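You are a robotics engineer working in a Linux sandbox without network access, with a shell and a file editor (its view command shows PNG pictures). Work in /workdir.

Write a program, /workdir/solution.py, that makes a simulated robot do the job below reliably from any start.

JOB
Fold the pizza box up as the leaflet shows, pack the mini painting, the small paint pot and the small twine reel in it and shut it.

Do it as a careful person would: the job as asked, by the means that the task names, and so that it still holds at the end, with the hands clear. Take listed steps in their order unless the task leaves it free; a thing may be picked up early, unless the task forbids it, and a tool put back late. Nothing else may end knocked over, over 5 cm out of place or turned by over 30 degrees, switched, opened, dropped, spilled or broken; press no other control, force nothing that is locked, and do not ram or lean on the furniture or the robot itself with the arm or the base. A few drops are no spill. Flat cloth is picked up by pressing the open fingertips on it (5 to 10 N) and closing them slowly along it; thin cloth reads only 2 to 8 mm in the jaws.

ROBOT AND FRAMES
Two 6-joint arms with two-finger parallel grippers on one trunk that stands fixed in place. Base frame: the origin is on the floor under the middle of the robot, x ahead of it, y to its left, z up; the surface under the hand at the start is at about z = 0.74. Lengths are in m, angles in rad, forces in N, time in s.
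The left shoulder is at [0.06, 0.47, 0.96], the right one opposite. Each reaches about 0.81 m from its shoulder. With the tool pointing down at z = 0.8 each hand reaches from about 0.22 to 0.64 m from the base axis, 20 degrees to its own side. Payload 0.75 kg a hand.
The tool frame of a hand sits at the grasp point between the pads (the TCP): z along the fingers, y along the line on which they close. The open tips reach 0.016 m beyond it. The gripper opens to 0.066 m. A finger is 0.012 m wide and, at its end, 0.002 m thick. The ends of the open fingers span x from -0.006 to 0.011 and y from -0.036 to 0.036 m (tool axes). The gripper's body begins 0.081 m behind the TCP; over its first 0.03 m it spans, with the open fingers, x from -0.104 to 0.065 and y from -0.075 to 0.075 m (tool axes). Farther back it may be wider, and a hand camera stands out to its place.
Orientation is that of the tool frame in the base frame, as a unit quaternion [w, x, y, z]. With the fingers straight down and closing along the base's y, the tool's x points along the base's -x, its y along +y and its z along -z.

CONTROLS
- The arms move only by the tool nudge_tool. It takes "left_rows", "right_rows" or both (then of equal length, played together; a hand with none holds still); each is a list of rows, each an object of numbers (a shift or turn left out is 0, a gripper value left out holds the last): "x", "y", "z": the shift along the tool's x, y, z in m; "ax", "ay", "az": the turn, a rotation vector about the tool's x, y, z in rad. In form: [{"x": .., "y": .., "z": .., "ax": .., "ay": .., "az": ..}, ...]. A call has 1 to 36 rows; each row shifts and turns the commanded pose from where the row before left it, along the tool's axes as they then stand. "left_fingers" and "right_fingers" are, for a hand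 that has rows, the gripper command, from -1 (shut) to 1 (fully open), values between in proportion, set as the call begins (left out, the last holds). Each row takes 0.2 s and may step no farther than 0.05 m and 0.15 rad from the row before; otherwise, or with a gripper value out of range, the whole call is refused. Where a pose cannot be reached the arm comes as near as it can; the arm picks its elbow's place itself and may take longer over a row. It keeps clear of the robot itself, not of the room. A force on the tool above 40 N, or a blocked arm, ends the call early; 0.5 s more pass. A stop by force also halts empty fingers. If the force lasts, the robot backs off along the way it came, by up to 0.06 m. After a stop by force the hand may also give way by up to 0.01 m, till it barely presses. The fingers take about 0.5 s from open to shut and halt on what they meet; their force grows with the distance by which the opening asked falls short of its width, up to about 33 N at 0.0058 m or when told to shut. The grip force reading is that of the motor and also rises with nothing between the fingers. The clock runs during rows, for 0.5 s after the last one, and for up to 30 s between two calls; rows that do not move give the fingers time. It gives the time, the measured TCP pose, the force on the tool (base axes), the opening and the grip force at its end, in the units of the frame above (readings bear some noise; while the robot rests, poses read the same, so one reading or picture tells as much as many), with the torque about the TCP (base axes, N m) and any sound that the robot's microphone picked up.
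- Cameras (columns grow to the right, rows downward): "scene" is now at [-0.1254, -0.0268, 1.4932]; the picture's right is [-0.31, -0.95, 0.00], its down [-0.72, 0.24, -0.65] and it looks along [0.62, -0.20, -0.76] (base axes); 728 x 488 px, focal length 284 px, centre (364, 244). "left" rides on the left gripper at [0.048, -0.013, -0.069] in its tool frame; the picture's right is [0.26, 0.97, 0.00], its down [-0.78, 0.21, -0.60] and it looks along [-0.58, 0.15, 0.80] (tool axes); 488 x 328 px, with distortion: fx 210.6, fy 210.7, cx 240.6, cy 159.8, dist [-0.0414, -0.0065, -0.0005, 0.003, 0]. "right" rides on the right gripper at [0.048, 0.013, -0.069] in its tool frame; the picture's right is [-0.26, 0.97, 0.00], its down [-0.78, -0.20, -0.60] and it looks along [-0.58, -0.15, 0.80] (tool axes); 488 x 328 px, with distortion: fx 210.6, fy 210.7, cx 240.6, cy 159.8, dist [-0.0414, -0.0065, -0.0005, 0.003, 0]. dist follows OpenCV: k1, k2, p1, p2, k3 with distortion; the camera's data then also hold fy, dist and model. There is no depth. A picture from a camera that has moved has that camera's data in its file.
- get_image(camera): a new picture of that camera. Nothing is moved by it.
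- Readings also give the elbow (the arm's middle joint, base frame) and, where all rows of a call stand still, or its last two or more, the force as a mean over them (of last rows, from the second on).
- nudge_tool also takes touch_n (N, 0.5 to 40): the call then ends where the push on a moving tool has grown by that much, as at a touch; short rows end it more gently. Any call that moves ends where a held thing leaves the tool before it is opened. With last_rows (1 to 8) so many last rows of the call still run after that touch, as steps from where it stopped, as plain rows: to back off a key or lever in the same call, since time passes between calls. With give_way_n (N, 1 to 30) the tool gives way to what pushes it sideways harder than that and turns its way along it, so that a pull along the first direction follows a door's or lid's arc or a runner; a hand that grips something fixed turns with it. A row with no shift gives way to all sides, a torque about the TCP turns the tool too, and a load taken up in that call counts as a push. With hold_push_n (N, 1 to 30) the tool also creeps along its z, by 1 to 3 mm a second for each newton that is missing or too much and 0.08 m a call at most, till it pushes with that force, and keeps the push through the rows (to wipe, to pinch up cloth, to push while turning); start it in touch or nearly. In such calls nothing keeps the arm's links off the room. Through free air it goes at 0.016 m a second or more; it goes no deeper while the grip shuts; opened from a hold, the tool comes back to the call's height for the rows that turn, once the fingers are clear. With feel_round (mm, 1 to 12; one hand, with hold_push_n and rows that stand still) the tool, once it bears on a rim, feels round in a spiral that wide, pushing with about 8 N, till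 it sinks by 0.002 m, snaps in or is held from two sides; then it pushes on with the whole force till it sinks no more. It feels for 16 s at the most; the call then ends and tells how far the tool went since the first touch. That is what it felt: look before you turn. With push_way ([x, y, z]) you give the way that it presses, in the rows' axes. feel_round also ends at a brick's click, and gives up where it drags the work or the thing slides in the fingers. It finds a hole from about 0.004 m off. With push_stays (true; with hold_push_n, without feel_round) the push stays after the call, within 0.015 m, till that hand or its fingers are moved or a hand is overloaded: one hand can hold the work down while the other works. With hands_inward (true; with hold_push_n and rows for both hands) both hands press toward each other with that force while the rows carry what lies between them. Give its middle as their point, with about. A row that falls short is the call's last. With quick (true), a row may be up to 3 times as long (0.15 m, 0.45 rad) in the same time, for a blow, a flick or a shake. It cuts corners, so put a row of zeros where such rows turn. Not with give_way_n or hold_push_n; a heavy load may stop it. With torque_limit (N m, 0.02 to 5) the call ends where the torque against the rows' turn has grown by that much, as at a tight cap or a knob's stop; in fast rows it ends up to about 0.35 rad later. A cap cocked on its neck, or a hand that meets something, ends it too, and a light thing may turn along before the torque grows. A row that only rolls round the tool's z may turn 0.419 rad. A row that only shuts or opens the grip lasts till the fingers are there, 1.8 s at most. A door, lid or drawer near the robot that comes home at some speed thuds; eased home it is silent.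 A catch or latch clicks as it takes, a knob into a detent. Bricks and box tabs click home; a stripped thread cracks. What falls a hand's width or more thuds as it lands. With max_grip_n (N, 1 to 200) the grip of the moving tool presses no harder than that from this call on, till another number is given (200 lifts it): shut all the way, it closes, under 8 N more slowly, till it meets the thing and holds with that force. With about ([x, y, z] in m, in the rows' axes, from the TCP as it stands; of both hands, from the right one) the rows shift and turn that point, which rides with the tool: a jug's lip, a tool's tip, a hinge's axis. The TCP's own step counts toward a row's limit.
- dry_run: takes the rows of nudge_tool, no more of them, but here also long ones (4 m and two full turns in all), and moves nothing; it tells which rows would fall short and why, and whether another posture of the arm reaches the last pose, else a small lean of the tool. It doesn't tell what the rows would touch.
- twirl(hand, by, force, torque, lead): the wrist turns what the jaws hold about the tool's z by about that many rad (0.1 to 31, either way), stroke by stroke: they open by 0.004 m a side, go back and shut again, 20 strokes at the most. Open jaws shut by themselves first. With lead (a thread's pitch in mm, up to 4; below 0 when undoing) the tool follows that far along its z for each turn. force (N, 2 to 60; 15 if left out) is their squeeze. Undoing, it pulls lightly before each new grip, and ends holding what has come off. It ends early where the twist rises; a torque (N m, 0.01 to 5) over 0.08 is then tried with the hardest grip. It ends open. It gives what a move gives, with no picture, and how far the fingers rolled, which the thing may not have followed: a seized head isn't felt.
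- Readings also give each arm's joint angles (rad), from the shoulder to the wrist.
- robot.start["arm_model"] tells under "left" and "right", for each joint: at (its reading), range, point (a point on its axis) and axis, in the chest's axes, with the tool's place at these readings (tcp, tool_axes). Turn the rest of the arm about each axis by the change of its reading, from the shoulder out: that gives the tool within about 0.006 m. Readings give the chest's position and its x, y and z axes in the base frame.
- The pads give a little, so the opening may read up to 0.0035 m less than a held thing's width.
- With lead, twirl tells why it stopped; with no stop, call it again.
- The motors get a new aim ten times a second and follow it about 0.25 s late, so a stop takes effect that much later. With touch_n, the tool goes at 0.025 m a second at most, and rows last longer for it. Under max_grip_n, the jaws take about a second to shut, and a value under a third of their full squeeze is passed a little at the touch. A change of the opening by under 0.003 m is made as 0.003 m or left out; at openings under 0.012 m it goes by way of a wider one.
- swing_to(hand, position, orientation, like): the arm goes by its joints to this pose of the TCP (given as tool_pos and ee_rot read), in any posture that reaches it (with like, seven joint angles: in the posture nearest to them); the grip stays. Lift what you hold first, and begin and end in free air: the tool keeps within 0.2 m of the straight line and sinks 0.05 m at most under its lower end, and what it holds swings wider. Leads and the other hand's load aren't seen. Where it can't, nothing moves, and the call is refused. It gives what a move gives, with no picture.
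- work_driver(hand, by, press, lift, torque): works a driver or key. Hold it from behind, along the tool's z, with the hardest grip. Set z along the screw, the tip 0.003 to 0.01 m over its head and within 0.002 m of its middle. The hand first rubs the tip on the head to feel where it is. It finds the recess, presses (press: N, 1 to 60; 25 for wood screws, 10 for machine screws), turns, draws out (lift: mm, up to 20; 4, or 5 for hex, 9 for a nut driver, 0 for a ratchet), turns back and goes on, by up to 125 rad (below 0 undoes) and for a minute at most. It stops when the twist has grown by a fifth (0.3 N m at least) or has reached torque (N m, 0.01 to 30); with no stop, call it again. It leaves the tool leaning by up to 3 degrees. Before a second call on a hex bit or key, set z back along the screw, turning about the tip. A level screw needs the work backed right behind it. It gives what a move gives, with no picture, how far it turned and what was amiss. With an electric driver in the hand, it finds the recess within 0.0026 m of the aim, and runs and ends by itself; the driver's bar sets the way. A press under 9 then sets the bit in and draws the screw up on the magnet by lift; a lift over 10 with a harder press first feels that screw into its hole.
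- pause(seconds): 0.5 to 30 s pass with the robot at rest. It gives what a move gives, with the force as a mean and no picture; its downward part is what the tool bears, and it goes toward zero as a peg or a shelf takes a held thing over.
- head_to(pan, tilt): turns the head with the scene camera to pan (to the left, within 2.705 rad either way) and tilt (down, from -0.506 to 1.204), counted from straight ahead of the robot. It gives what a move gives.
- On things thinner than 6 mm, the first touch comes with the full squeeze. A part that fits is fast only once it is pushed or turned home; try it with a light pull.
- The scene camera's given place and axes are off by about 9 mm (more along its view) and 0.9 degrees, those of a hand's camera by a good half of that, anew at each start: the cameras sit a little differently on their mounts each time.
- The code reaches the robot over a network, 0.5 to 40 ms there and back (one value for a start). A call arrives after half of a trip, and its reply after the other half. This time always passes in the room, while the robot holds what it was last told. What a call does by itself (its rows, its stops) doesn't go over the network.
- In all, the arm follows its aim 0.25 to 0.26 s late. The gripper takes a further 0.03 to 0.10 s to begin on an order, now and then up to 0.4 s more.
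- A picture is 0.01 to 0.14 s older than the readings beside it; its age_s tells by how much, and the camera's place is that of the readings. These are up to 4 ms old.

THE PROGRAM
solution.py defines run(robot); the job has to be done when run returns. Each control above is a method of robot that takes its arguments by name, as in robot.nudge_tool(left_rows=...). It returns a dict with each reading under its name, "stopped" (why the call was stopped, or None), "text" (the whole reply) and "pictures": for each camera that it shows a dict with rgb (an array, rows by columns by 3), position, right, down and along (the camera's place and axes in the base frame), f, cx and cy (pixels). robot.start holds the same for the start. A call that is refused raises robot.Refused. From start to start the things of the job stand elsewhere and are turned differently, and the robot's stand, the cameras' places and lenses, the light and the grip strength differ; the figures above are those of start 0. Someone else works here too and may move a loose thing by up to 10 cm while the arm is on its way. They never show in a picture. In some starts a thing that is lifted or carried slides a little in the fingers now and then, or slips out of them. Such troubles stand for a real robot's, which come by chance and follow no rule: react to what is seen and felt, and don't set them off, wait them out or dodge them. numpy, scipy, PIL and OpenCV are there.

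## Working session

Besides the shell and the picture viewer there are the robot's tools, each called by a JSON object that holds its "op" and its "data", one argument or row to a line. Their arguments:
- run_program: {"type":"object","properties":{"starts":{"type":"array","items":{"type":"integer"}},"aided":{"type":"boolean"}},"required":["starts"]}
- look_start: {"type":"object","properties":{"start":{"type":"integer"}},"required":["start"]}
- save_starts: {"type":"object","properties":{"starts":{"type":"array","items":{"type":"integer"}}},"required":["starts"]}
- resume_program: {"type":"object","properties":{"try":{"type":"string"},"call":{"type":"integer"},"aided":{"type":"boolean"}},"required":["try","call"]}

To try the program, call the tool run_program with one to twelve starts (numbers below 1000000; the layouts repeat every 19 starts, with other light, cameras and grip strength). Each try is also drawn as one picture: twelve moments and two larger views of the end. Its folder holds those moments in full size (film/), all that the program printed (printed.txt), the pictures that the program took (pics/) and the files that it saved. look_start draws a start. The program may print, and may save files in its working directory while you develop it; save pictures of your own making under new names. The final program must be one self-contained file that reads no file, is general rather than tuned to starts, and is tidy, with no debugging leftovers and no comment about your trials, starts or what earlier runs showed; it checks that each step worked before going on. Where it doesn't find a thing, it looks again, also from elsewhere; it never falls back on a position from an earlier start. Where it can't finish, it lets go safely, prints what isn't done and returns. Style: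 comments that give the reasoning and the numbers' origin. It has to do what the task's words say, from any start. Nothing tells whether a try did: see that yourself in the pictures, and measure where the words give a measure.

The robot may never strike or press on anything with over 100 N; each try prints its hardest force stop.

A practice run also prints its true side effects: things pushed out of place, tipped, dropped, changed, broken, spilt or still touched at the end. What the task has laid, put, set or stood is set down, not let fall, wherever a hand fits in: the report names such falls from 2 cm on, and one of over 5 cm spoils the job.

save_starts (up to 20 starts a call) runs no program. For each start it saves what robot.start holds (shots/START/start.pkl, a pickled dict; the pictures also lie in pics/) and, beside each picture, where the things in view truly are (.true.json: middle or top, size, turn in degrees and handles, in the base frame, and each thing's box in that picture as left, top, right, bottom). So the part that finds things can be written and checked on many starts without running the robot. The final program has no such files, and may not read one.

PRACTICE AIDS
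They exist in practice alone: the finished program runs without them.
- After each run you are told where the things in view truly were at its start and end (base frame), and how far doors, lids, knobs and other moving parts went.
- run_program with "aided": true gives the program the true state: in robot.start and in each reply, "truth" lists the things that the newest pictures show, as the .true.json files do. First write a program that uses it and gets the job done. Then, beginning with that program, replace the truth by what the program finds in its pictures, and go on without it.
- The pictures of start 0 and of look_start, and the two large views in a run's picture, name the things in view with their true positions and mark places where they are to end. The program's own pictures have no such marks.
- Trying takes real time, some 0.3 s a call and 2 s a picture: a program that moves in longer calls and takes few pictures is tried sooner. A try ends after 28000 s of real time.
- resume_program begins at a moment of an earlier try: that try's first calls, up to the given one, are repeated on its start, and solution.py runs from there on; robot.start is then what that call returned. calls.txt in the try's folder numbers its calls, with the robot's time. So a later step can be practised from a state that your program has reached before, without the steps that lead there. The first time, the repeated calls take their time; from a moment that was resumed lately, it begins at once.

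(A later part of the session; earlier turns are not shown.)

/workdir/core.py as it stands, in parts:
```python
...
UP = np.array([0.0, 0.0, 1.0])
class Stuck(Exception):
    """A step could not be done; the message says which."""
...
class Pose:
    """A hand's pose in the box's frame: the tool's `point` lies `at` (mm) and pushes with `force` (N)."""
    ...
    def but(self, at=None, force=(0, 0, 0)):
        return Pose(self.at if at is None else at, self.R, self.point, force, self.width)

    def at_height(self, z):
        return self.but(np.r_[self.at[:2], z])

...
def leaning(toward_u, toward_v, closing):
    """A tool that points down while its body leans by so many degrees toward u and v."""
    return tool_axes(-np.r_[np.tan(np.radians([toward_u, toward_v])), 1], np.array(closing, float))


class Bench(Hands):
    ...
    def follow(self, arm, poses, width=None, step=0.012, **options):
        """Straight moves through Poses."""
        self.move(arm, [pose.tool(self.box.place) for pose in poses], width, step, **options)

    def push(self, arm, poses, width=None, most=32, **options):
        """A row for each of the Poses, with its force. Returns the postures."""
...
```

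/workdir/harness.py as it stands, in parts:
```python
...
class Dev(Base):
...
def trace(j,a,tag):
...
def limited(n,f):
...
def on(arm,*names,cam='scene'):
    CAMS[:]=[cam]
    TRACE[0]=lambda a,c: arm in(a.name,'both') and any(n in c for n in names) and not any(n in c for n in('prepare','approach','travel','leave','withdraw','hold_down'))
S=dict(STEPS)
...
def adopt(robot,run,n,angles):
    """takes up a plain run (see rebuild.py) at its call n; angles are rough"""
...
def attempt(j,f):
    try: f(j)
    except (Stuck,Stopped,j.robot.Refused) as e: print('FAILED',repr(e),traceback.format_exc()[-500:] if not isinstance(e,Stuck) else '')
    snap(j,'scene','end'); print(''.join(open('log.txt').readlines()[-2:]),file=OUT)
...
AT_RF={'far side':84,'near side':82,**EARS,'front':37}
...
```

{"op": "resume_program", "data": {
  "try": "153_start1168",
  "call": 460,
  "aided": true
}}

```text
start 1168: the program ran to its end; ended at 767 s after 187 calls; force stops 3, the hardest at 44 N; side effects: none; picture: runs/154_start1168/film.png
truly, at the start (base frame, m): pizza box middle [0.257, -0.064, 0.741], turned -174.0 degrees; mini painting middle [0.389, 0.245, 0.752], turned 104.0 degrees; pizza box inside top [0.257, -0.066, 0.743], turned -174.0 degrees; small paint pot middle [0.477, 0.267, 0.754], turned 104.0 degrees; small twine reel middle [0.552, 0.286, 0.754], turned 104.0 degrees; pizza box left side middle [0.372, -0.052, 0.741], turned to 0.0 degrees (shut 90.0, open 0.0); pizza box left front ear middle [0.358, 0.07, 0.741], turned to -0.0 degrees (shut 90.0, open 0.0); pizza box front wall middle [0.244, 0.056, 0.741], turned to -0.0 degrees (shut 90.0, open 0.0); pizza box wall top middle [0.241, 0.083, 0.741], turned to -0.0 degrees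 (shut 90.0, open 0.0); pizza box left back ear middle [0.385, -0.171, 0.741], turned to 0.0 degrees (shut 90.0, open 0.0); pizza box inner wall middle [0.238, 0.11, 0.741], turned to 0.0 degrees (shut 90.0, open 0.0); pizza box back wall middle [0.27, -0.184, 0.741], turned to -0.0 degrees (shut 90.0, open 0.0); kit tray middle [0.467, 0.264, 0.745], turned 104.0 degrees; box leaflet middle [0.621, -0.154, 0.873], turned -95.0 degrees; pizza box left lid wing middle [0.389, -0.291, 0.741], turned to 0.0 degrees (shut 90.0, open 0.0); yellow t-shirt middle [0.465, 0.505, 0.762], its own corners (two of the hem, then the upper outer ends) [[0.515, 0.529, 0.743], [0.461, 0.499, 0.742], [0.432, 0.567, 0.741], [0.509, 0.39, 0.741]], the middle of its top edge [0.419, 0.47, 0.742], 22% lying open
truly, at the end (base frame, m): pizza box middle [0.341, -0.109, 0.741], turned 172.0 degrees; mini painting middle [0.389, 0.245, 0.752], turned 104.0 degrees; pizza box inside top [0.341, -0.111, 0.743], turned 172.0 degrees; small paint pot middle [0.477, 0.267, 0.754], turned 104.0 degrees; small twine reel middle [0.552, 0.286, 0.754], turned 104.0 degrees; pizza box inner wall middle [0.356, -0.005, 0.795], turned to 72.4 degrees (shut 90.0, open 0.0); pizza box wall top middle [0.359, 0.016, 0.783], turned to 34.6 degrees (shut 90.0, open 0.0); pizza box front wall middle [0.357, 0.001, 0.76], turned to 51.7 degrees (shut 90.0, open 0.0); pizza box left back ear middle [0.394, -0.21, 0.767], turned to 92.4 degrees (shut 90.0, open 0.0); pizza box right back ear middle [0.262, -0.191, 0.768], turned to 91.6 degrees (shut 90.0, open 0.0); pizza box back wall middle [0.324, -0.229, 0.742], turned to 0.1 degrees (shut 90.0, open 0.0); pizza box left side middle [0.433, -0.122,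 0.766], turned to 86.0 degrees (shut 90.0, open 0.0); pizza box right side middle [0.249, -0.096, 0.766], turned to 85.1 degrees (shut 90.0, open 0.0); pizza box lid middle [0.308, -0.343, 0.742], turned to -0.1 degrees (shut 90.0, open 0.0); pizza box left lid wing middle [0.412, -0.361, 0.742], turned to 0.1 degrees (shut 90.0, open 0.0); pizza box right lid wing middle [0.202, -0.331, 0.742], turned to 0.1 degrees (shut 90.0, open 0.0)
truly, parts that move: pizza box left side turns from 90 (shut) to 0 (open) degrees: 0 at the start, 0 to 149 on the way, 86 at the end; pizza box left front ear turns from 90 (shut) to 0 (open) degrees: -0 at the start, -30.1 to 166.9 on the way, 97.8 at the end; pizza box front wall turns from 90 (shut) to 0 (open) degrees: -0 at the start, -0.6 to 91.8 on the way, 51.7 at the end; pizza box wall top turns from 90 (shut) to 0 (open) degrees: -0 at the start, -0.2 to 61.2 on the way, 34.6 at the end; pizza box left back ear turns from 90 (shut) to 0 (open) degrees: 0 at the start, -30.6 to 172 on the way, 92.4 at the end; pizza box inner wall turns from 90 (shut) to 0 (open) degrees: 0 at the start, -0.1 to 123.4 on the way, 72.4 at the end; pizza box back wall turns from 90 (shut) to 0 (open) degrees: -0 at the start, -0.2 to 0.7 on the way, 0.1 at the end; pizza box left lid wing turns from 90 (shut) to 0 (open) degrees: 0 at the start, 0 to 0.1 on the way, 0.1 at the end
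FAILED Stuck('enough') 
[647] end fS=86 nS=85 fFE=91 nFE=88 fBE=92 nBE=92 F=52 T=35 I=72 [ 341. -109.   -8.]
```

```bash
cd /workdir && cp core.py solution.py; cut -c1-190 runs/154*/log.txt | head -60
```

```text
adopted {'far side': 78.8, 'near side': 85.2, 'far front ear': 90.9, 'near front ear': 92.2, 'far back ear': 92.5, 'near back ear': 91.7, 'front': 36.7, 'top': 1.3, 'inner': 1.3, 'back': 0.0
[464] look - nS=81(-5) | at [ 345. -103.   -4.] err [0. 0. 0.] play 0 share 0.95 0.2s
[465] adopted fS=79 nS=85 fFE=91 nFE=92 fBE=92 nBE=92 F=37 T=1 I=1 [ 334. -107.   -5.]
   resync r [0. 0. 0.]
[469] look r nS=81(-4) | at [ 345. -103.   -4.] err [0.2 0.1 0. ] play 2 share 0.93 0.3s
   resync l [-0.  0. -0.]
[474] look l nS=81(-4) | at [ 345. -104.   -4.] err [ 0.2 -0.4 -0.1] play 2 share 0.88 0.3s
[475] prepared roll_front: 0 rooms [15.8] box 47.9 0.6s
  [479] roll_front:1740 l [  4. 225.  16.] [  1. 182.  51.] miss [ 1.  0. -0.] w56 F [-4.  3.  4.] g0 |  box [-10.  -3.  -1.] z0
  [482] roll_front:1741 l [  5. 118.  61.] [ 3. 67. 81.] miss [3. 3. 2.] w55 F [-6.  8.  4.] g0 | nFE=110.5 F=91.8 T=31.7 I=13.3 box [-10.  -2.  -1.] z0
  [485] roll_front:1743 l [  5. 105.  47.] [ 4. 58. 64.] miss [5. 1. 5.] w50 F [-4.  8.  6.] g1 | fS=79.8 nFE=107.9 T=37.3 I=37.0 box [-10.  -2.  -1.] z0
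  [488] roll_front:1743 l [  4. 105.  41.] [ 3. 62. 53.] miss [4. 1. 3.] w45 F [-2.  4.  5.] g1 | fS=82.4 nFE=92.3 F=85.2 T=52.5 I=43.7 box [-9. -2. -1.] z0
  [491] roll_front:1743 l [  3. 105.  39.] [ 3. 64. 46.] miss [3. 1. 3.] w42 F [-2.  4.  7.] g1 | fS=83.9 F=84.1 I=56.2 box [-9. -2. -1.] z0
  [494] roll_front:1743 l [  2. 105.  33.] [ 3. 70. 36.] miss [ 3.  2. -0.] w36 F [-3.  6.  5.] g1 | fS=85.2 nS=85.7 nFE=89.7 F=86.7 T=54.2 I=74.3 box [-9. -2. -1.] z0
  [497] roll_front:1743 l [ -2. 102.  26.] [-1. 70. 26.] miss [-1.  0. -1.] w32 F [-5.  7.  5.] g1 | F=87.7 I=86.5 box [-9. -2. -1.] z0
   [500] STOPPED stopped in row 2 (left hand): the held thing left the tool; the commanded pose is now the measured one @ roll_front:1743
  [502] roll_front:1743 l [ -2. 100.  13.] [-2. 73. 13.] miss [-2.  1. -6.] w27 F [-5.  6.  4.] g1 | fS=86.6 nS=86.6 F=88.7 T=53.3 I=102.1 box [-9. -2. -1.] z0
  [505] roll_front:1743 l [ -3. 100.   5.] [-3. 73.  5.] miss [-3.  1. -7.] w27 F [-5.  7.  4.] g2 | T=51.7 I=103.9 box [-9. -2. -1.] z0
  [508] roll_front:1749 l [ -2. 100.   2.] [-2. 73.  2.] miss [-2.  1. -3.] w27 F [ 1. -1. 11.] g2 | T=50.8 box [-9. -2. -1.] z0
  [511] roll_front:1749 l [ -2. 100.   2.] [-2. 81.  2.] miss [-2.  1. -3.] w20 F [  8. -14.  -8.] g4 | F=89.5 T=52.6 I=113.1 box [-9. -2. -1.] z0
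  [514] roll_front:1749 l [-1. 99.  2.] [-1. 91.  2.] miss [-1.  1. -4.] w8 F [ 5. -7. -4.] g22 | F=90.6 T=58.3 I=121.0 box [-9. -2. -1.] z0
  [517] click_home:1764 l [ -1. 102.   3.] [-1. 85.  3.] miss [-1. -1. -3.] w17 F [  8. -14.  -6.] g1 | T=53.5 I=118.4 box [-9. -2. -1.] z0
  [520] click_home:1765 l [ -3. 100.  23.] [-3. 84. 23.] miss [-2. -1. -1.] w16 F [-1.  2. -4.] g3 | T=48.0 box [-9. -2. -1.] z0
  [523] click_home:1766 l [-2. 99. 23.] [-2. 90. 23.] miss [-2.  1. -1.] w9 F [ 5. -9. -1.] g19 | F=90.6 T=55.9 I=122.2 box [-8. -3. -2.] z0
  [526] click_home:1767 l [-2. 99. 23.] [-2. 91. 23.] miss [-1.  1. -1.] w8 F [-3.  5.  0.] g24 | T=58.2 I=121.1 box [-8. -3. -2.] z1
  [529] click_home:1769 l [-0. 99. 13.] [-0. 90. 13.] miss [-0.  1.  1.] w9 F [-1.  2. 26.] g21 | T=60.2 I=119.3 box [-8. -3. -2.] z0
  [532] click_home:1769 l [-0. 99.  9.] [-0. 90.  9.] miss [-1.  1. -3.] w8 F [ 3. -7. 26.] g19 |  box [-8. -3. -2.] z0
  [535] click_home:1769 l [-0. 99.  9.] [-0. 90.  9.] miss [-0.  1. -3.] w8 F [-5.  7.  8.] g19 |  box [-8. -3. -2.] z0
  [538] click_home:1764 l [ -1. 101.   6.] [-2. 85.  6.] miss [-1. -0. -6.] w16 F [-1.  1.  2.] g1 | T=55.6 I=117.1 box [-8. -3. -2.] z0
  [541] click_home:1765 l [ -3. 100.  22.] [-3. 84. 22.] miss [-3. -2. -2.] w16 F [ 3. -4. -5.] g2 | T=53.8 I=123.4 box [-8. -3. -2.] z1
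  [544] click_home:1766 l [-2. 98. 24.] [-2. 90. 24.] miss [-2.  0.  0.] w8 F [-4.  5. -0.] g16 | T=57.6 I=121.3 box [-7. -3. -2.] z1
  [547] click_home:1767 l [-1. 98. 24.] [-1. 90. 24.] miss [-1.  0. -0.] w8 F [ 2. -5.  1.] g16 | T=58.7 I=120.5 box [-7. -3. -2.] z0
  [550] click_home:1769 l [-1. 99. 14.] [-1. 90. 14.] miss [-1.  1.  2.] w9 F [ 1. -2. 23.] g18 | T=60.6 I=118.9 box [-7. -4. -2.] z0
  [553] click_home:1769 l [-2. 98.  9.] [-2. 90.  9.] miss [-2.  0. -3.] w9 F [  5. -10.  22.] g17 |  box [-7. -4. -2.] z0
  [556] click_home:1769 l [-2. 98.  8.] [-2. 90.  8.] miss [-2.  1. -4.] w8 F [ 0. -2.  4.] g16 |  box [-7. -3. -2.] z0
  [559] click_home:1764 l [ -3. 105.   6.] [-3. 88.  6.] miss [-3.  3. -6.] w17 F [ 0. -1.  1.] g1 | T=57.9 I=119.0 box [-7. -3. -2.] z0
  [562] click_home:1765 l [-5. 99. 22.] [-5. 84. 22.] miss [-5. -2. -2.] w16 F [  7. -13.  -7.] g2 | F=89.6 T=51.3 I=115.0 box [-7. -3. -2.] z0
  [565] click_home:1766 l [-4. 98. 22.] [-4. 90. 22.] miss [-4.  0. -2.] w8 F [ 2. -5.  0.] g18 | F=90.6 T=57.5 I=121.4 box [-7. -4. -2.] z0
  [568] click_home:1767 l [-4. 98. 23.] [-4. 90. 23.] miss [-4.  0. -1.] w8 F [-4.  4. -0.] g20 | T=58.7 I=120.6 box [-7. -4. -2.] z1
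  [571] click_home:1769 l [-3. 98. 12.] [-3. 90. 12.] miss [-3.  0. -0.] w9 F [-2.  1. 24.] g18 | T=60.5 I=119.0 box [-7. -4. -2.] z0
  [574] click_home:1769 l [-3. 98.  9.] [-4. 90.  8.] miss [-3.  1. -4.] w9 F [ 5. -7. 24.] g19 |  box [-7. -4. -2.] z0
  [577] click_home:1769 l [-3. 98.  8.] [-4. 90.  8.] miss [-3.  1. -4.] w8 F [-3.  5.  4.] g17 |  box [-7. -4. -2.] z0
  [580] click_home:1764 l [ -4. 103.   7.] [-4. 86.  6.] miss [-4.  1. -5.] w17 F [-6.  8.  2.] g1 | T=56.7 box [-7. -4. -2.] z0
  [583] click_home:1765 l [19. 99. 21.] [19. 83. 21.] miss [-6. -2. -3.] w16 F [ 1. -5.  1.] g2 | F=89.6 T=52.6 I=114.0 box [-4. -5. -3.] z0
  [586] click_home:1766 l [20. 97. 20.] [20. 88. 20.] miss [-5. -1. -4.] w8 F [-2.  2.  3.] g25 | F=90.6 T=58.1 I=121.2 box [-4. -5. -4.] z0
  [589] click_home:1767 l [20. 97. 20.] [20. 88. 20.] miss [-5. -1. -4.] w8 F [-3.  1.  3.] g24 |  box [-4. -5. -4.] z0
  [592] click_home:1769 l [20. 96. 19.] [20. 88. 19.] miss [-5. -1.  7.] w8 F [-0. -2. 28.] g24 | T=60.0 I=119.5 box [-4. -5. -4.] z0
  [595] click_home:1769 l [19. 97. 11.] [19. 88. 11.] miss [-6. -1. -1.] w9 F [ 2. -3. 26.] g20 | T=61.0 I=118.5 box [-4. -5. -4.] z0
  [598] click_home:1769 l [20. 97. 10.] [20. 89. 10.] miss [-5. -1. -2.] w8 F [ 3. -6. 13.] g19 |  box [-4. -5. -4.] z0
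  [601] click_home:1764 l [ 19. 101.   7.] [19. 85.  7.] miss [-6. -0. -5.] w16 F [ 0. -1.  2.] g1 | T=56.8 box [-4. -5. -4.] z0
  [604] click_home:1765 l [-24. 100.  25.] [-24.  83.  25.] miss [ 1. -2.  1.] w17 F [  8. -13.  -3.] g1 | F=89.5 T=47.1 I=116.1 box [-4. -5. -3.] z0
  [607] click_home:1766 l [-24.  98.  25.] [-24.  90.  25.] miss [1. 1. 1.] w8 F [  8. -10.   0.] g22 | F=90.6 T=56.7 I=122.1 box [-4. -5. -3.] z0
  [610] click_home:1767 l [-24.  99.  24.] [-24.  90.  24.] miss [1. 1. 0.] w8 F [ 5. -9. -0.] g22 | T=58.4 I=120.9 box [-4. -5. -3.] z0
  [613] click_home:1769 l [-24.  98.  13.] [-24.  90.  13.] miss [1. 0. 1.] w9 F [-1.  2. 25.] g19 | T=60.3 I=119.2 box [-4. -5. -3.] z0
  [616] click_home:1769 l [-24.  98.  11.] [-24.  90.  11.] miss [ 1.  1. -1.] w8 F [ 6. -8. 25.] g18 |  box [-4. -5. -3.] z0
  [619] click_home:1769 l [-24.  98.  11.] [-24.  90.  11.] miss [ 1.  1. -1.] w8 F [ 2. -1. 11.] g19 |  box [-4. -5. -3.] z0
  [622] click_home:1764 l [-26. 102.   8.] [-26.  85.   8.] miss [-1.  0. -4.] w17 F [-4.  6.  2.] g1 | T=56.5 I=117.1 box [-4. -5. -3.] z0
  [625] click_home:1765 l [-10.  99.  20.] [-10.  83.  20.] miss [-10.  -3.  -4.] w16 F [-9. 12.  1.] g3 | T=48.4 I=118.2 box [-3. -5. -4.] z0
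  [628] click_home:1766 l [-8. 98. 20.] [-8. 89. 20.] miss [-8. -0. -4.] w8 F [-11.  15.   2.] g26 | T=58.1 I=121.2 box [-3. -5. -4.] z0
  [631] click_home:1767 l [-8. 98. 20.] [-8. 89. 20.] miss [-8. -0. -4.] w8 F [-10.  12.   2.] g26 |  box [-2. -5. -4.] z0
```

```bash
cd /workdir && for f in $(grep -l "click_home:" runs/1[0-3]*/log.txt | tail -4); do echo $f; grep -E "roll_front:|click_home:" $f | sed -E 's/ miss \[[^]]*\]//; s/box \[.*//; s/\] \[[^]]*\]/]/' | cut -c3-130 | head -19; done | head -84; grep -h "look.* T=" runs/1[0-3]*/log.txt | grep -v "I=[0-9] " | cut -c1-90 | tail -12
```

```text
runs/111_start4/log.txt
75] prepared roll_front: 0 rooms [12.8] box 57.5 3.1s
 [387] STOPPED stopped in row 2 (left hand): the force on the tool passed its limit at 40 N (the readings are from after the sto
02] prepared roll_front: 0 rooms [12.6] box 58.3 0.9s
 [419] heard: click, click @ work:2132 roll_front:1725 click_home:1740
runs/111_start7/log.txt
02] prepared roll_front: 0 rooms [4.8] box 40.6 3.9s
 [414] STOPPED stopped in row 2 (left hand): the force on the tool passed its limit at 40 N (the readings are from after the sto
40] prepared roll_front: 0 rooms [15.7] box 38.5 2.5s
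 [451] STOPPED stopped in row 2 (left hand): the held thing left the tool; the commanded pose is now the measured one @ work:213
 [454] STOPPED stopped in row 2 (left hand): the held thing left the tool; the commanded pose is now the measured one @ work:213
 [461] heard: click, click @ work:2132 roll_front:1725 click_home:1740
runs/111_start8/log.txt
36] prepared roll_front: 0 rooms [19.5] box 23.6 2.9s
 [448] STOPPED stopped in row 2 (left hand): the held thing left the tool; the commanded pose is now the measured one @ work:213
 [452] STOPPED stopped in row 2 (left hand): the held thing left the tool; the commanded pose is now the measured one @ work:213
 [460] heard: click, click @ work:2132 roll_front:1725 click_home:1740
runs/121_start192/log.txt
05] prepared roll_front: 0 rooms [16.9] box 30.0 2.1s
[409] roll_front:1719 l [  4. 226.  14.] w56 F [-3.  3.  4.] g0 |  
[411] roll_front:1720 l [  4. 117.  59.] w56 F [-3.  8.  3.] g0 | fS=80.5 fFE=122.5 nFE=106.9 F=94.1 T=32.5 I=13.1 
[413] roll_front:1722 l [  3. 104.  47.] w50 F [-1.  6.  6.] g1 | nS=79.4 fFE=115.0 nFE=113.6 T=58.1 
[415] roll_front:1722 l [  3. 101.  45.] w45 F [-1.  4. 12.] g2 | fS=82.8 nS=82.6 fFE=114.1 nFE=114.8 F=92.7 T=65.6 I=14.4 
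[417] roll_front:1722 l [  2. 102.  39.] w41 F [-0.  2.  9.] g2 | fS=91.4 nS=91.6 fFE=110.0 nFE=111.8 F=88.0 T=86.7 
[419] roll_front:1722 l [  2. 101.  42.] w39 F [-3.  8. 18.] g8 | fFE=108.9 nFE=110.8 I=15.5 
[421] roll_front:1722 l [  2. 101.  44.] w38 F [-7. 18. 29.] g20 | T=83.0 I=20.7 
 [423] STOPPED stopped in row 2 (left hand): the force on the tool passed its limit at 42 N (the readings are from after the sto
[423] roll_front:1722 l [  3. 102.  44.] w41 F [-1.  2.  2.] g8 | fFE=104.7 nFE=107.9 
40] prepared roll_front: 0 rooms [18.2] box 43.3 0.7s
[444] roll_front:1719 l [  4. 177.  39.] w60 F [-3.  4.  4.] g0 |  
[446] roll_front:1720 l [  5. 111.  47.] w48 F [-3.  6.  3.] g0 | F=75.4 T=53.5 I=7.8 
[448] roll_front:1722 l [  2. 107.  44.] w51 F [-2.  6.  5.] g0 | nS=83.9 nFE=97.4 F=84.0 T=72.5 I=13.9 
[450] roll_front:1722 l [  2. 106.  39.] w45 F [-2.  6.  5.] g1 | fS=87.8 nS=88.1 fFE=88.7 nFE=95.4 F=80.9 T=83.9 I=17.6 
[452] roll_front:1722 l [  1. 104.  37.] w42 F [-2.  4.  6.] g4 | fS=89.8 nS=91.1 nFE=94.7 F=81.9 T=89.3 I=21.5 
[454] roll_front:1722 l [  1. 103.  35.] w36 F [-2.  6. 10.] g1 | nS=91.9 nFE=93.9 F=83.8 T=82.7 I=39.6 
[456] roll_front:1722 l [ -1. 103.  25.] w33 F [-1.  5.  4.] g2 | nS=89.3 nFE=89.5 F=88.0 T=92.6 I=49.5 
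[458] roll_front:1722 l [ -1. 100.  17.] w28 F [-0. -2.  6.] g1 | nS=90.0 T=97.3 I=54.5 
[1095] look - fBE=94(+4) T=81(-5) I=98(+5) | at [326. -56.  -6.] err [-1.1  0.5  0.3] play
[1101] look - fBE=94(+4) T=81(-5) I=98(+5) | at [326. -56.  -6.] err [-1.2  0.5  0.3] play
[1109] look - T=81(-5) I=98(+5) | at [326. -56.  -6.] err [-1.1  0.5  0.3] play 0 share 0.
[1115] look - fBE=94(+4) T=81(-5) I=98(+5) | at [326. -56.  -6.] err [-1.1  0.5  0.3] play
[1121] look - T=81(-5) I=98(+5) | at [326. -56.  -6.] err [-1.1  0.5  0.3] play 0 share 0.
[1129] look - fBE=94(+4) T=81(-5) I=98(+5) | at [326. -56.  -6.] err [-1.1  0.5  0.3] play
[1135] look - T=81(-5) I=98(+5) | at [326. -56.  -6.] err [-1.2  0.5  0.3] play 0 share 0.
[1141] look - T=81(-5) I=98(+5) | at [326. -56.  -6.] err [-1.1  0.5  0.3] play 0 share 0.
[1149] look - fBE=94(+4) T=81(-5) I=98(+5) | at [326. -56.  -6.] err [-1.1  0.5  0.3] play
[1155] look - fBE=94(+4) T=81(-5) I=98(+5) | at [326. -56.  -6.] err [-1.1  0.5  0.3] play
[1161] look - T=81(-5) I=98(+5) | at [326. -56.  -6.] err [-1.1  0.5  0.3] play 0 share 0.
[1169] look - fBE=94(+4) T=81(-5) I=98(+5) | at [326. -56.  -6.] err [-1.1  0.5  0.3] play
```

```bash
cd /workdir && cat src/b_arm.py | sed -n '/def pressing/,/^class/p' | head -40; cat > solution.py <<'E'
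import sys; sys.path.insert(0,'/workdir')
from harness import *
def click_home(self):
    arm = self.left
    on('left','click_home',cam='hand')
    def tr(tag): trace(self,arm,tag)
    for z0,grip in ((42, 28),(36,22),(45,33)):
        astride = Pose((0, 93.5, z0), leaning(-5, 0, V), width=0.016)
        self.grip(arm, astride.width)
        self.follow(arm, [astride, astride], step=0.006); tr('up')
        self.grip(arm, 0.0, max_grip_n=grip)
        self.grip(arm, 0.0); tr('grip')
        for z in range(z0-4,14,-5):
            self.push(arm, [astride.at_height(z).but(force=-UP * 26)] * 2, most=36); tr('z%d'%z)
        self.push(arm, [astride.at_height(14).but(force=-UP * 8)] * 2, most=36); tr('ease')
        if self.heard.count("click") >= 2: return
    raise Stuck('enough')
Dev.click_home=click_home
def run(robot):
    j=adopt(robot,'153_start1168',460,AT_RF)
    attempt(j,limited(1,S['roll']))
E
```

```text
    def pressing(self, p, R, point, force, before, most=32):
        """The posture that puts the tool's `point` at p, and the strain that pushes with force.

        The force reading includes the joints' friction, up to 25 N of it, and a call ends at
        40 N. So a hand that bears on something gets only half of its lead for friction, on the
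        way from the posture `before`, and the push is cut to what keeps the reading at `most` N."""
        q = self.reach(p - R @ point, R)
        J = self.jacobian(q, point)
        lead = (self.lag(q, self.new_heading(q - before)) - self.lag(q, 0)) / 2
        read = np.linalg.solve(np.vstack([J, self.frames(q)[2].T]).T, STIFFNESS * lead)[:3]
        shares = np.linspace(1, 0.3, 36)
        fits = np.linalg.norm(shares[:, None] * force + read, axis=1) <= most
        force = force * (shares[fits.argmax()] if fits.any() else shares[-1])
        return q, J.T @ force / STIFFNESS - lead

    def new_heading(self, turn):
        return np.where(np.abs(turn) > 0.0008, np.sign(turn), self.heading)


def finger(side, width):
    """The inner edge of one fingertip, in the tool frame."""
    return TIP + [0, side * width / 2, 0]


def hand_hull(width):
    """Points on the hand's outside (tool frame), from its given size and from side pictures."""
    points = []
    for z, x0, x1, thick in ((16, -2, 8, 2.4), (-2, -9, 11, 10), (-20, -15, 15, 17.5), (-45, -20, 34, 24),
                             (-75, -20, 34, 24)):
        points += [(x, s * (width / MM / 2 + t), z) for x in (x0, x1) for s in (1, -1) for t in (0, thick)]
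    points += itertools.product((-22, 22), (-75, -35, 35, 75), (-81, -111))     # rail
    points += itertools.product((-104, -65), (-25, 25), (-81, -135))            # housing at its back
    points += itertools.product((40, 65), (-25, 25), (-58, -85))                # camera
    points += itertools.product((-32, 32), (-32, 32), (-150, -190, -230))       # wrist
    return np.array(points) * MM


def between(start, end, step=0.02, turn=0.1):
    """Poses along a straight move, at most `step` m and `turn` rad apart, without the first."""
    (p0, R0), (p1, R1) = start, end
```

{"op": "resume_program", "data": {
  "try": "153_start1168",
  "call": 460,
  "aided": true
}}

```text
start 1168: the program ran to its end; ended at 710 s after 48 calls; force stops 1, the hardest at 40 N; side effects: none; picture: runs/155_start1168/film.png
truly, at the start (base frame, m): pizza box middle [0.257, -0.064, 0.741], turned -174.0 degrees; mini painting middle [0.389, 0.245, 0.752], turned 104.0 degrees; pizza box inside top [0.257, -0.066, 0.743], turned -174.0 degrees; small paint pot middle [0.477, 0.267, 0.754], turned 104.0 degrees; small twine reel middle [0.552, 0.286, 0.754], turned 104.0 degrees; pizza box left side middle [0.372, -0.052, 0.741], turned to 0.0 degrees (shut 90.0, open 0.0); pizza box left front ear middle [0.358, 0.07, 0.741], turned to -0.0 degrees (shut 90.0, open 0.0); pizza box front wall middle [0.244, 0.056, 0.741], turned to -0.0 degrees (shut 90.0, open 0.0); pizza box wall top middle [0.241, 0.083, 0.741], turned to -0.0 degrees (shut 90.0, open 0.0); pizza box left back ear middle [0.385, -0.171, 0.741], turned to 0.0 degrees (shut 90.0, open 0.0); pizza box inner wall middle [0.238, 0.11, 0.741], turned to 0.0 degrees (shut 90.0, open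 0.0); pizza box back wall middle [0.27, -0.184, 0.741], turned to -0.0 degrees (shut 90.0, open 0.0); kit tray middle [0.467, 0.264, 0.745], turned 104.0 degrees; box leaflet middle [0.621, -0.154, 0.873], turned -95.0 degrees; pizza box left lid wing middle [0.389, -0.291, 0.741], turned to 0.0 degrees (shut 90.0, open 0.0); yellow t-shirt middle [0.465, 0.505, 0.762], its own corners (two of the hem, then the upper outer ends) [[0.515, 0.529, 0.743], [0.461, 0.499, 0.742], [0.432, 0.567, 0.741], [0.509, 0.39, 0.741]], the middle of its top edge [0.419, 0.47, 0.742], 22% lying open
truly, at the end (base frame, m): pizza box middle [0.336, -0.106, 0.741], turned 175.0 degrees; mini painting middle [0.389, 0.245, 0.752], turned 104.0 degrees; pizza box inside top [0.336, -0.108, 0.743], turned 175.0 degrees; small paint pot middle [0.477, 0.267, 0.754], turned 104.0 degrees; small twine reel middle [0.552, 0.286, 0.754], turned 104.0 degrees; pizza box wall top middle [0.344, -0.013, 0.79], turned to 80.6 degrees (shut 90.0, open 0.0); pizza box inner wall middle [0.344, -0.017, 0.767], turned to 98.4 degrees (shut 90.0, open 0.0); pizza box front wall middle [0.345, -0.01, 0.766], turned to 89.5 degrees (shut 90.0, open 0.0); pizza box left back ear middle [0.392, -0.204, 0.766], turned to 92.4 degrees (shut 90.0, open 0.0); pizza box right back ear middle [0.263, -0.192, 0.766], turned to 91.7 degrees (shut 90.0, open 0.0); pizza box back wall middle [0.325, -0.226, 0.742], turned to 0.1 degrees (shut 90.0, open 0.0); pizza box left side middle [0.427, -0.115, 0.766], turned to 88.8 degrees (shut 90.0, open 0.0); pizza box right side middle [0.244, -0.098, 0.766], turned to 88.8 degrees (shut 90.0, open 0.0); pizza box lid middle [0.314, -0.341, 0.742], turned to -0.1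 degrees (shut 90.0, open 0.0); pizza box left lid wing middle [0.419, -0.354, 0.742], turned to 0.1 degrees (shut 90.0, open 0.0); pizza box right lid wing middle [0.208, -0.335, 0.742], turned to 0.1 degrees (shut 90.0, open 0.0)
truly, parts that move: pizza box left side turns from 90 (shut) to 0 (open) degrees: 0 at the start, 0 to 90 on the way, 88.8 at the end; pizza box left front ear turns from 90 (shut) to 0 (open) degrees: -0 at the start, -0 to 98.6 on the way, 89.6 at the end; pizza box front wall turns from 90 (shut) to 0 (open) degrees: -0 at the start, -0 to 91.7 on the way, 89.5 at the end; pizza box wall top turns from 90 (shut) to 0 (open) degrees: -0 at the start, -0 to 97.3 on the way, 80.6 at the end; pizza box left back ear turns from 90 (shut) to 0 (open) degrees: 0 at the start, 0 to 92.5 on the way, 92.4 at the end; pizza box inner wall turns from 90 (shut) to 0 (open) degrees: 0 at the start, 0 to 111.9 on the way, 98.4 at the end; pizza box back wall turns from 90 (shut) to 0 (open) degrees: -0 at the start, -0 to 0.8 on the way, 0.1 at the end; pizza box left lid wing turns from 90 (shut) to 0 (open) degrees: 0 at the start, 0 to 0.1 on the way, 0.1 at the end
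   [505] STOPPED stopped in row 2 (left hand): the force on the tool passed its limit at 40 N (the readings are from after the stop); the commanded pose is now the mea @ roll_front:1753
[508] end fS=89 nS=89 fFE=91 nFE=90 fBE=92 nBE=92 F=90 T=81 I=98 [ 336. -106.   -5.]
```

```bash
cd /workdir && cp solution.py stub_click.py; cp core.py solution.py; tail -n +9 runs/155*/log.txt | sed -E 's/box \[.*//; s/\] \[[^]]*\]/]/' | cut -c1-150
```

```text
   [489] STOPPED stopped in row 2 (left hand): the held thing left the tool; the commanded pose is now the measured one @ roll_front:1749
  [494] up l [  1. 103.  38.] miss [ 1.  2. -4.] w16 F [ 1. -1. -4.] g0 | fS=88.4 nS=88.4 nFE=89.6 F=89.7 T=69.7 I=108.3 
  [497] grip l [ 1. 99. 40.] miss [ 1.  1. -2.] w8 F [ 5. -9.  0.] g26 | T=68.1 I=111.8 
   [499] heard: click, click @ roll_front:1753
  [499] z38 l [ 1. 99. 36.] miss [ 1.  1. -2.] w9 F [ 2. -0. 33.] g27 | T=81.5 I=99.0 
  [501] z33 l [ 1. 99. 36.] miss [1. 1. 3.] w9 F [-6. 10. 30.] g27 |  
  [503] z28 l [ 1. 99. 36.] miss [1. 1. 8.] w9 F [-5. 10. 34.] g27 |  
   [505] STOPPED stopped in row 2 (left hand): the force on the tool passed its limit at 40 N (the readings are from after the stop); the commanded po
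[508] end fS=89 nS=89 fFE=91 nFE=90 fBE=92 nBE=92 F=90 T=81 I=98 [ 336. -106.   -5.]
```

```bash
cd /workdir && cmp core.py solution.py; wc -l core.py; cat stub_click.py; grep -n "def click_home" -A70 src/f_fold.py
```

```text
2277 core.py
import sys; sys.path.insert(0,'/workdir')
from harness import *
def click_home(self):
    arm = self.left
    on('left','click_home',cam='hand')
    def tr(tag): trace(self,arm,tag)
    for z0,grip in ((42, 28),(36,22),(45,33)):
        astride = Pose((0, 93.5, z0), leaning(-5, 0, V), width=0.016)
        self.grip(arm, astride.width)
        self.follow(arm, [astride, astride], step=0.006); tr('up')
        self.grip(arm, 0.0, max_grip_n=grip)
        self.grip(arm, 0.0); tr('grip')
        for z in range(z0-4,14,-5):
            self.push(arm, [astride.at_height(z).but(force=-UP * 26)] * 2, most=36); tr('z%d'%z)
        self.push(arm, [astride.at_height(14).but(force=-UP * 8)] * 2, most=36); tr('ease')
        if self.heard.count("click") >= 2: return
    raise Stuck('enough')
Dev.click_home=click_home
def run(robot):
    j=adopt(robot,'153_start1168',460,AT_RF)
    attempt(j,limited(1,S['roll']))
344:    def click_home(self):
345-        """The tabs go into their slots when the pads, squeezing the double wall, are pushed down along it."""
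346-        arm = self.left
347-        for u, grip in ((0, 20), (0, 17), (0, 24), (25, 24), (-25, 24), (0, 30)):
348-            astride = Pose((u, 93.5, 24), leaning(-5, 0, V), width=0.016)
349-            self.grip(arm, astride.width)
350-            self.follow(arm, [astride, astride], step=0.006)
351-            self.grip(arm, 0.0, max_grip_n=grip)
352-            self.grip(arm, 0.0)
353-            for force, rows in ((16, 3), (30, 3), (8, 2)):
354-                self.push(arm, [astride.but(astride.at - 12 * UP, -UP * force)] * rows, most=36)
355-            if self.heard.count("click") >= 2:
356-                return
357-
358-    def let_go_of_front(self):
359-        if self.left.width < DOUBLE_WALL:
360-            self.withdraw(self.left, 0.03)
361-        else:       # the inner wall will spring back: make room for it
362-            with contextlib.suppress(Stopped):
363-                self.follow(self.left, [Pose((0, 76, max(20, self.where(self.left)[2])), leaning(-5, 0, V))], OPEN)
364-            self.withdraw(self.left, OPEN, 125)     # unrolled, the wall stands 105 mm high
365-        self.withdraw(self.right)
366-
367-    def look_at_lid(self, flaps):
368-        self.look(None, [{"back": back, "lid": lid, "flap": flap}
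369-                         for back in range(0, 93, 6) for lid in range(0, min(back + 13, 97), 6)
370-                         for flap in ([88] if back + lid > 165 else flaps)])
371-
372-    def raise_back(self):
373-        """Step 7, while the left hand pins the bottom: the right lifts the lid by its flap, then forks it over."""
374-        arm = self.right
375-        pin = Pose((0, 10, 3), leaning(0, 35, V), width=0.0)
376-
377-        def by_flap(back, out=20):
378-            flap = 180 - back - self.box["flap"]
379-            return Pose(on_lid(back, 0, 183 + min(4, 0.15 * back)) + out * toward(flap),
380-                        pitched(flap + min(12, 0.3 * back)), width=0.04)
381-
382-        def fork(back, lid, out, off, axis):
383-            return Pose(on_lid(back, lid, out, off), pitched(axis), finger(-1, OPEN))
384-
385-        up_and_down = [by_flap(a) for a in np.r_[np.linspace(5, 58, 11), np.linspace(53, 18, 7)]]
386-        over = [fork(*step) for step in ((35, 3, 165, 2, 145), (55, 7, 162, 2, 135), (70, 10, 160, 2, 120),
387-                                         (85, 15, 160, 2, 100), (90, 33, 160, 2, 82))]
388-        back_again = [fork(*step) for step in ((85, 15, 160, 2, 100), (60, 12, 160, 2, 122), (38, 10, 165, 5, 138),
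389-                                               (38, 10, 225, 5, 138))]
390-        for _ in range(6):
391-            back, lid = self.box["back"], self.box["lid"]
392-            if back + lid > 35:
393-                return
394-            if back + lid < 9:
395-                self.prepare([[(self.left, [pin]), (arm, [by_flap(0, 70), by_flap(0), by_flap(58)])]])
396-                with contextlib.suppress(Stopped):
397-                    self.hold_down(self.left, pin, 15)
398-                    self.follow(arm, [by_flap(0, 70), by_flap(0)], 0.04)
399-                    self.grip(arm, 0.0, max_grip_n=20)
400-                    self.follow(arm, up_and_down, step=0.02)
401-                    self.grip(arm, 0.04, max_grip_n=200)
402-                    self.follow(arm, [by_flap(18, 75)], step=0.02)
403-            else:
404-                under = [fork(back, lid, *step) for step in
405-                         ((215, -90, 110), (225, -20, 125), (205, 15, 135), (168, 12, 140))]
406-                self.prepare([[(self.left, [pin]), (arm, under[:2] + over[::2])]])
407-                with contextlib.suppress(Stopped):
408-                    self.hold_down(self.left, pin, 15)
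409-                    self.follow(arm, under, OPEN, 0.02)
410-                    self.follow(arm, over + back_again)
411-            self.withdraw(arm, max(0.04, arm.width))
412-            self.withdraw(self.left)
413-            self.look_at_lid([self.box["flap"]])
414-        raise Stuck("the back wall does not stay up")
```

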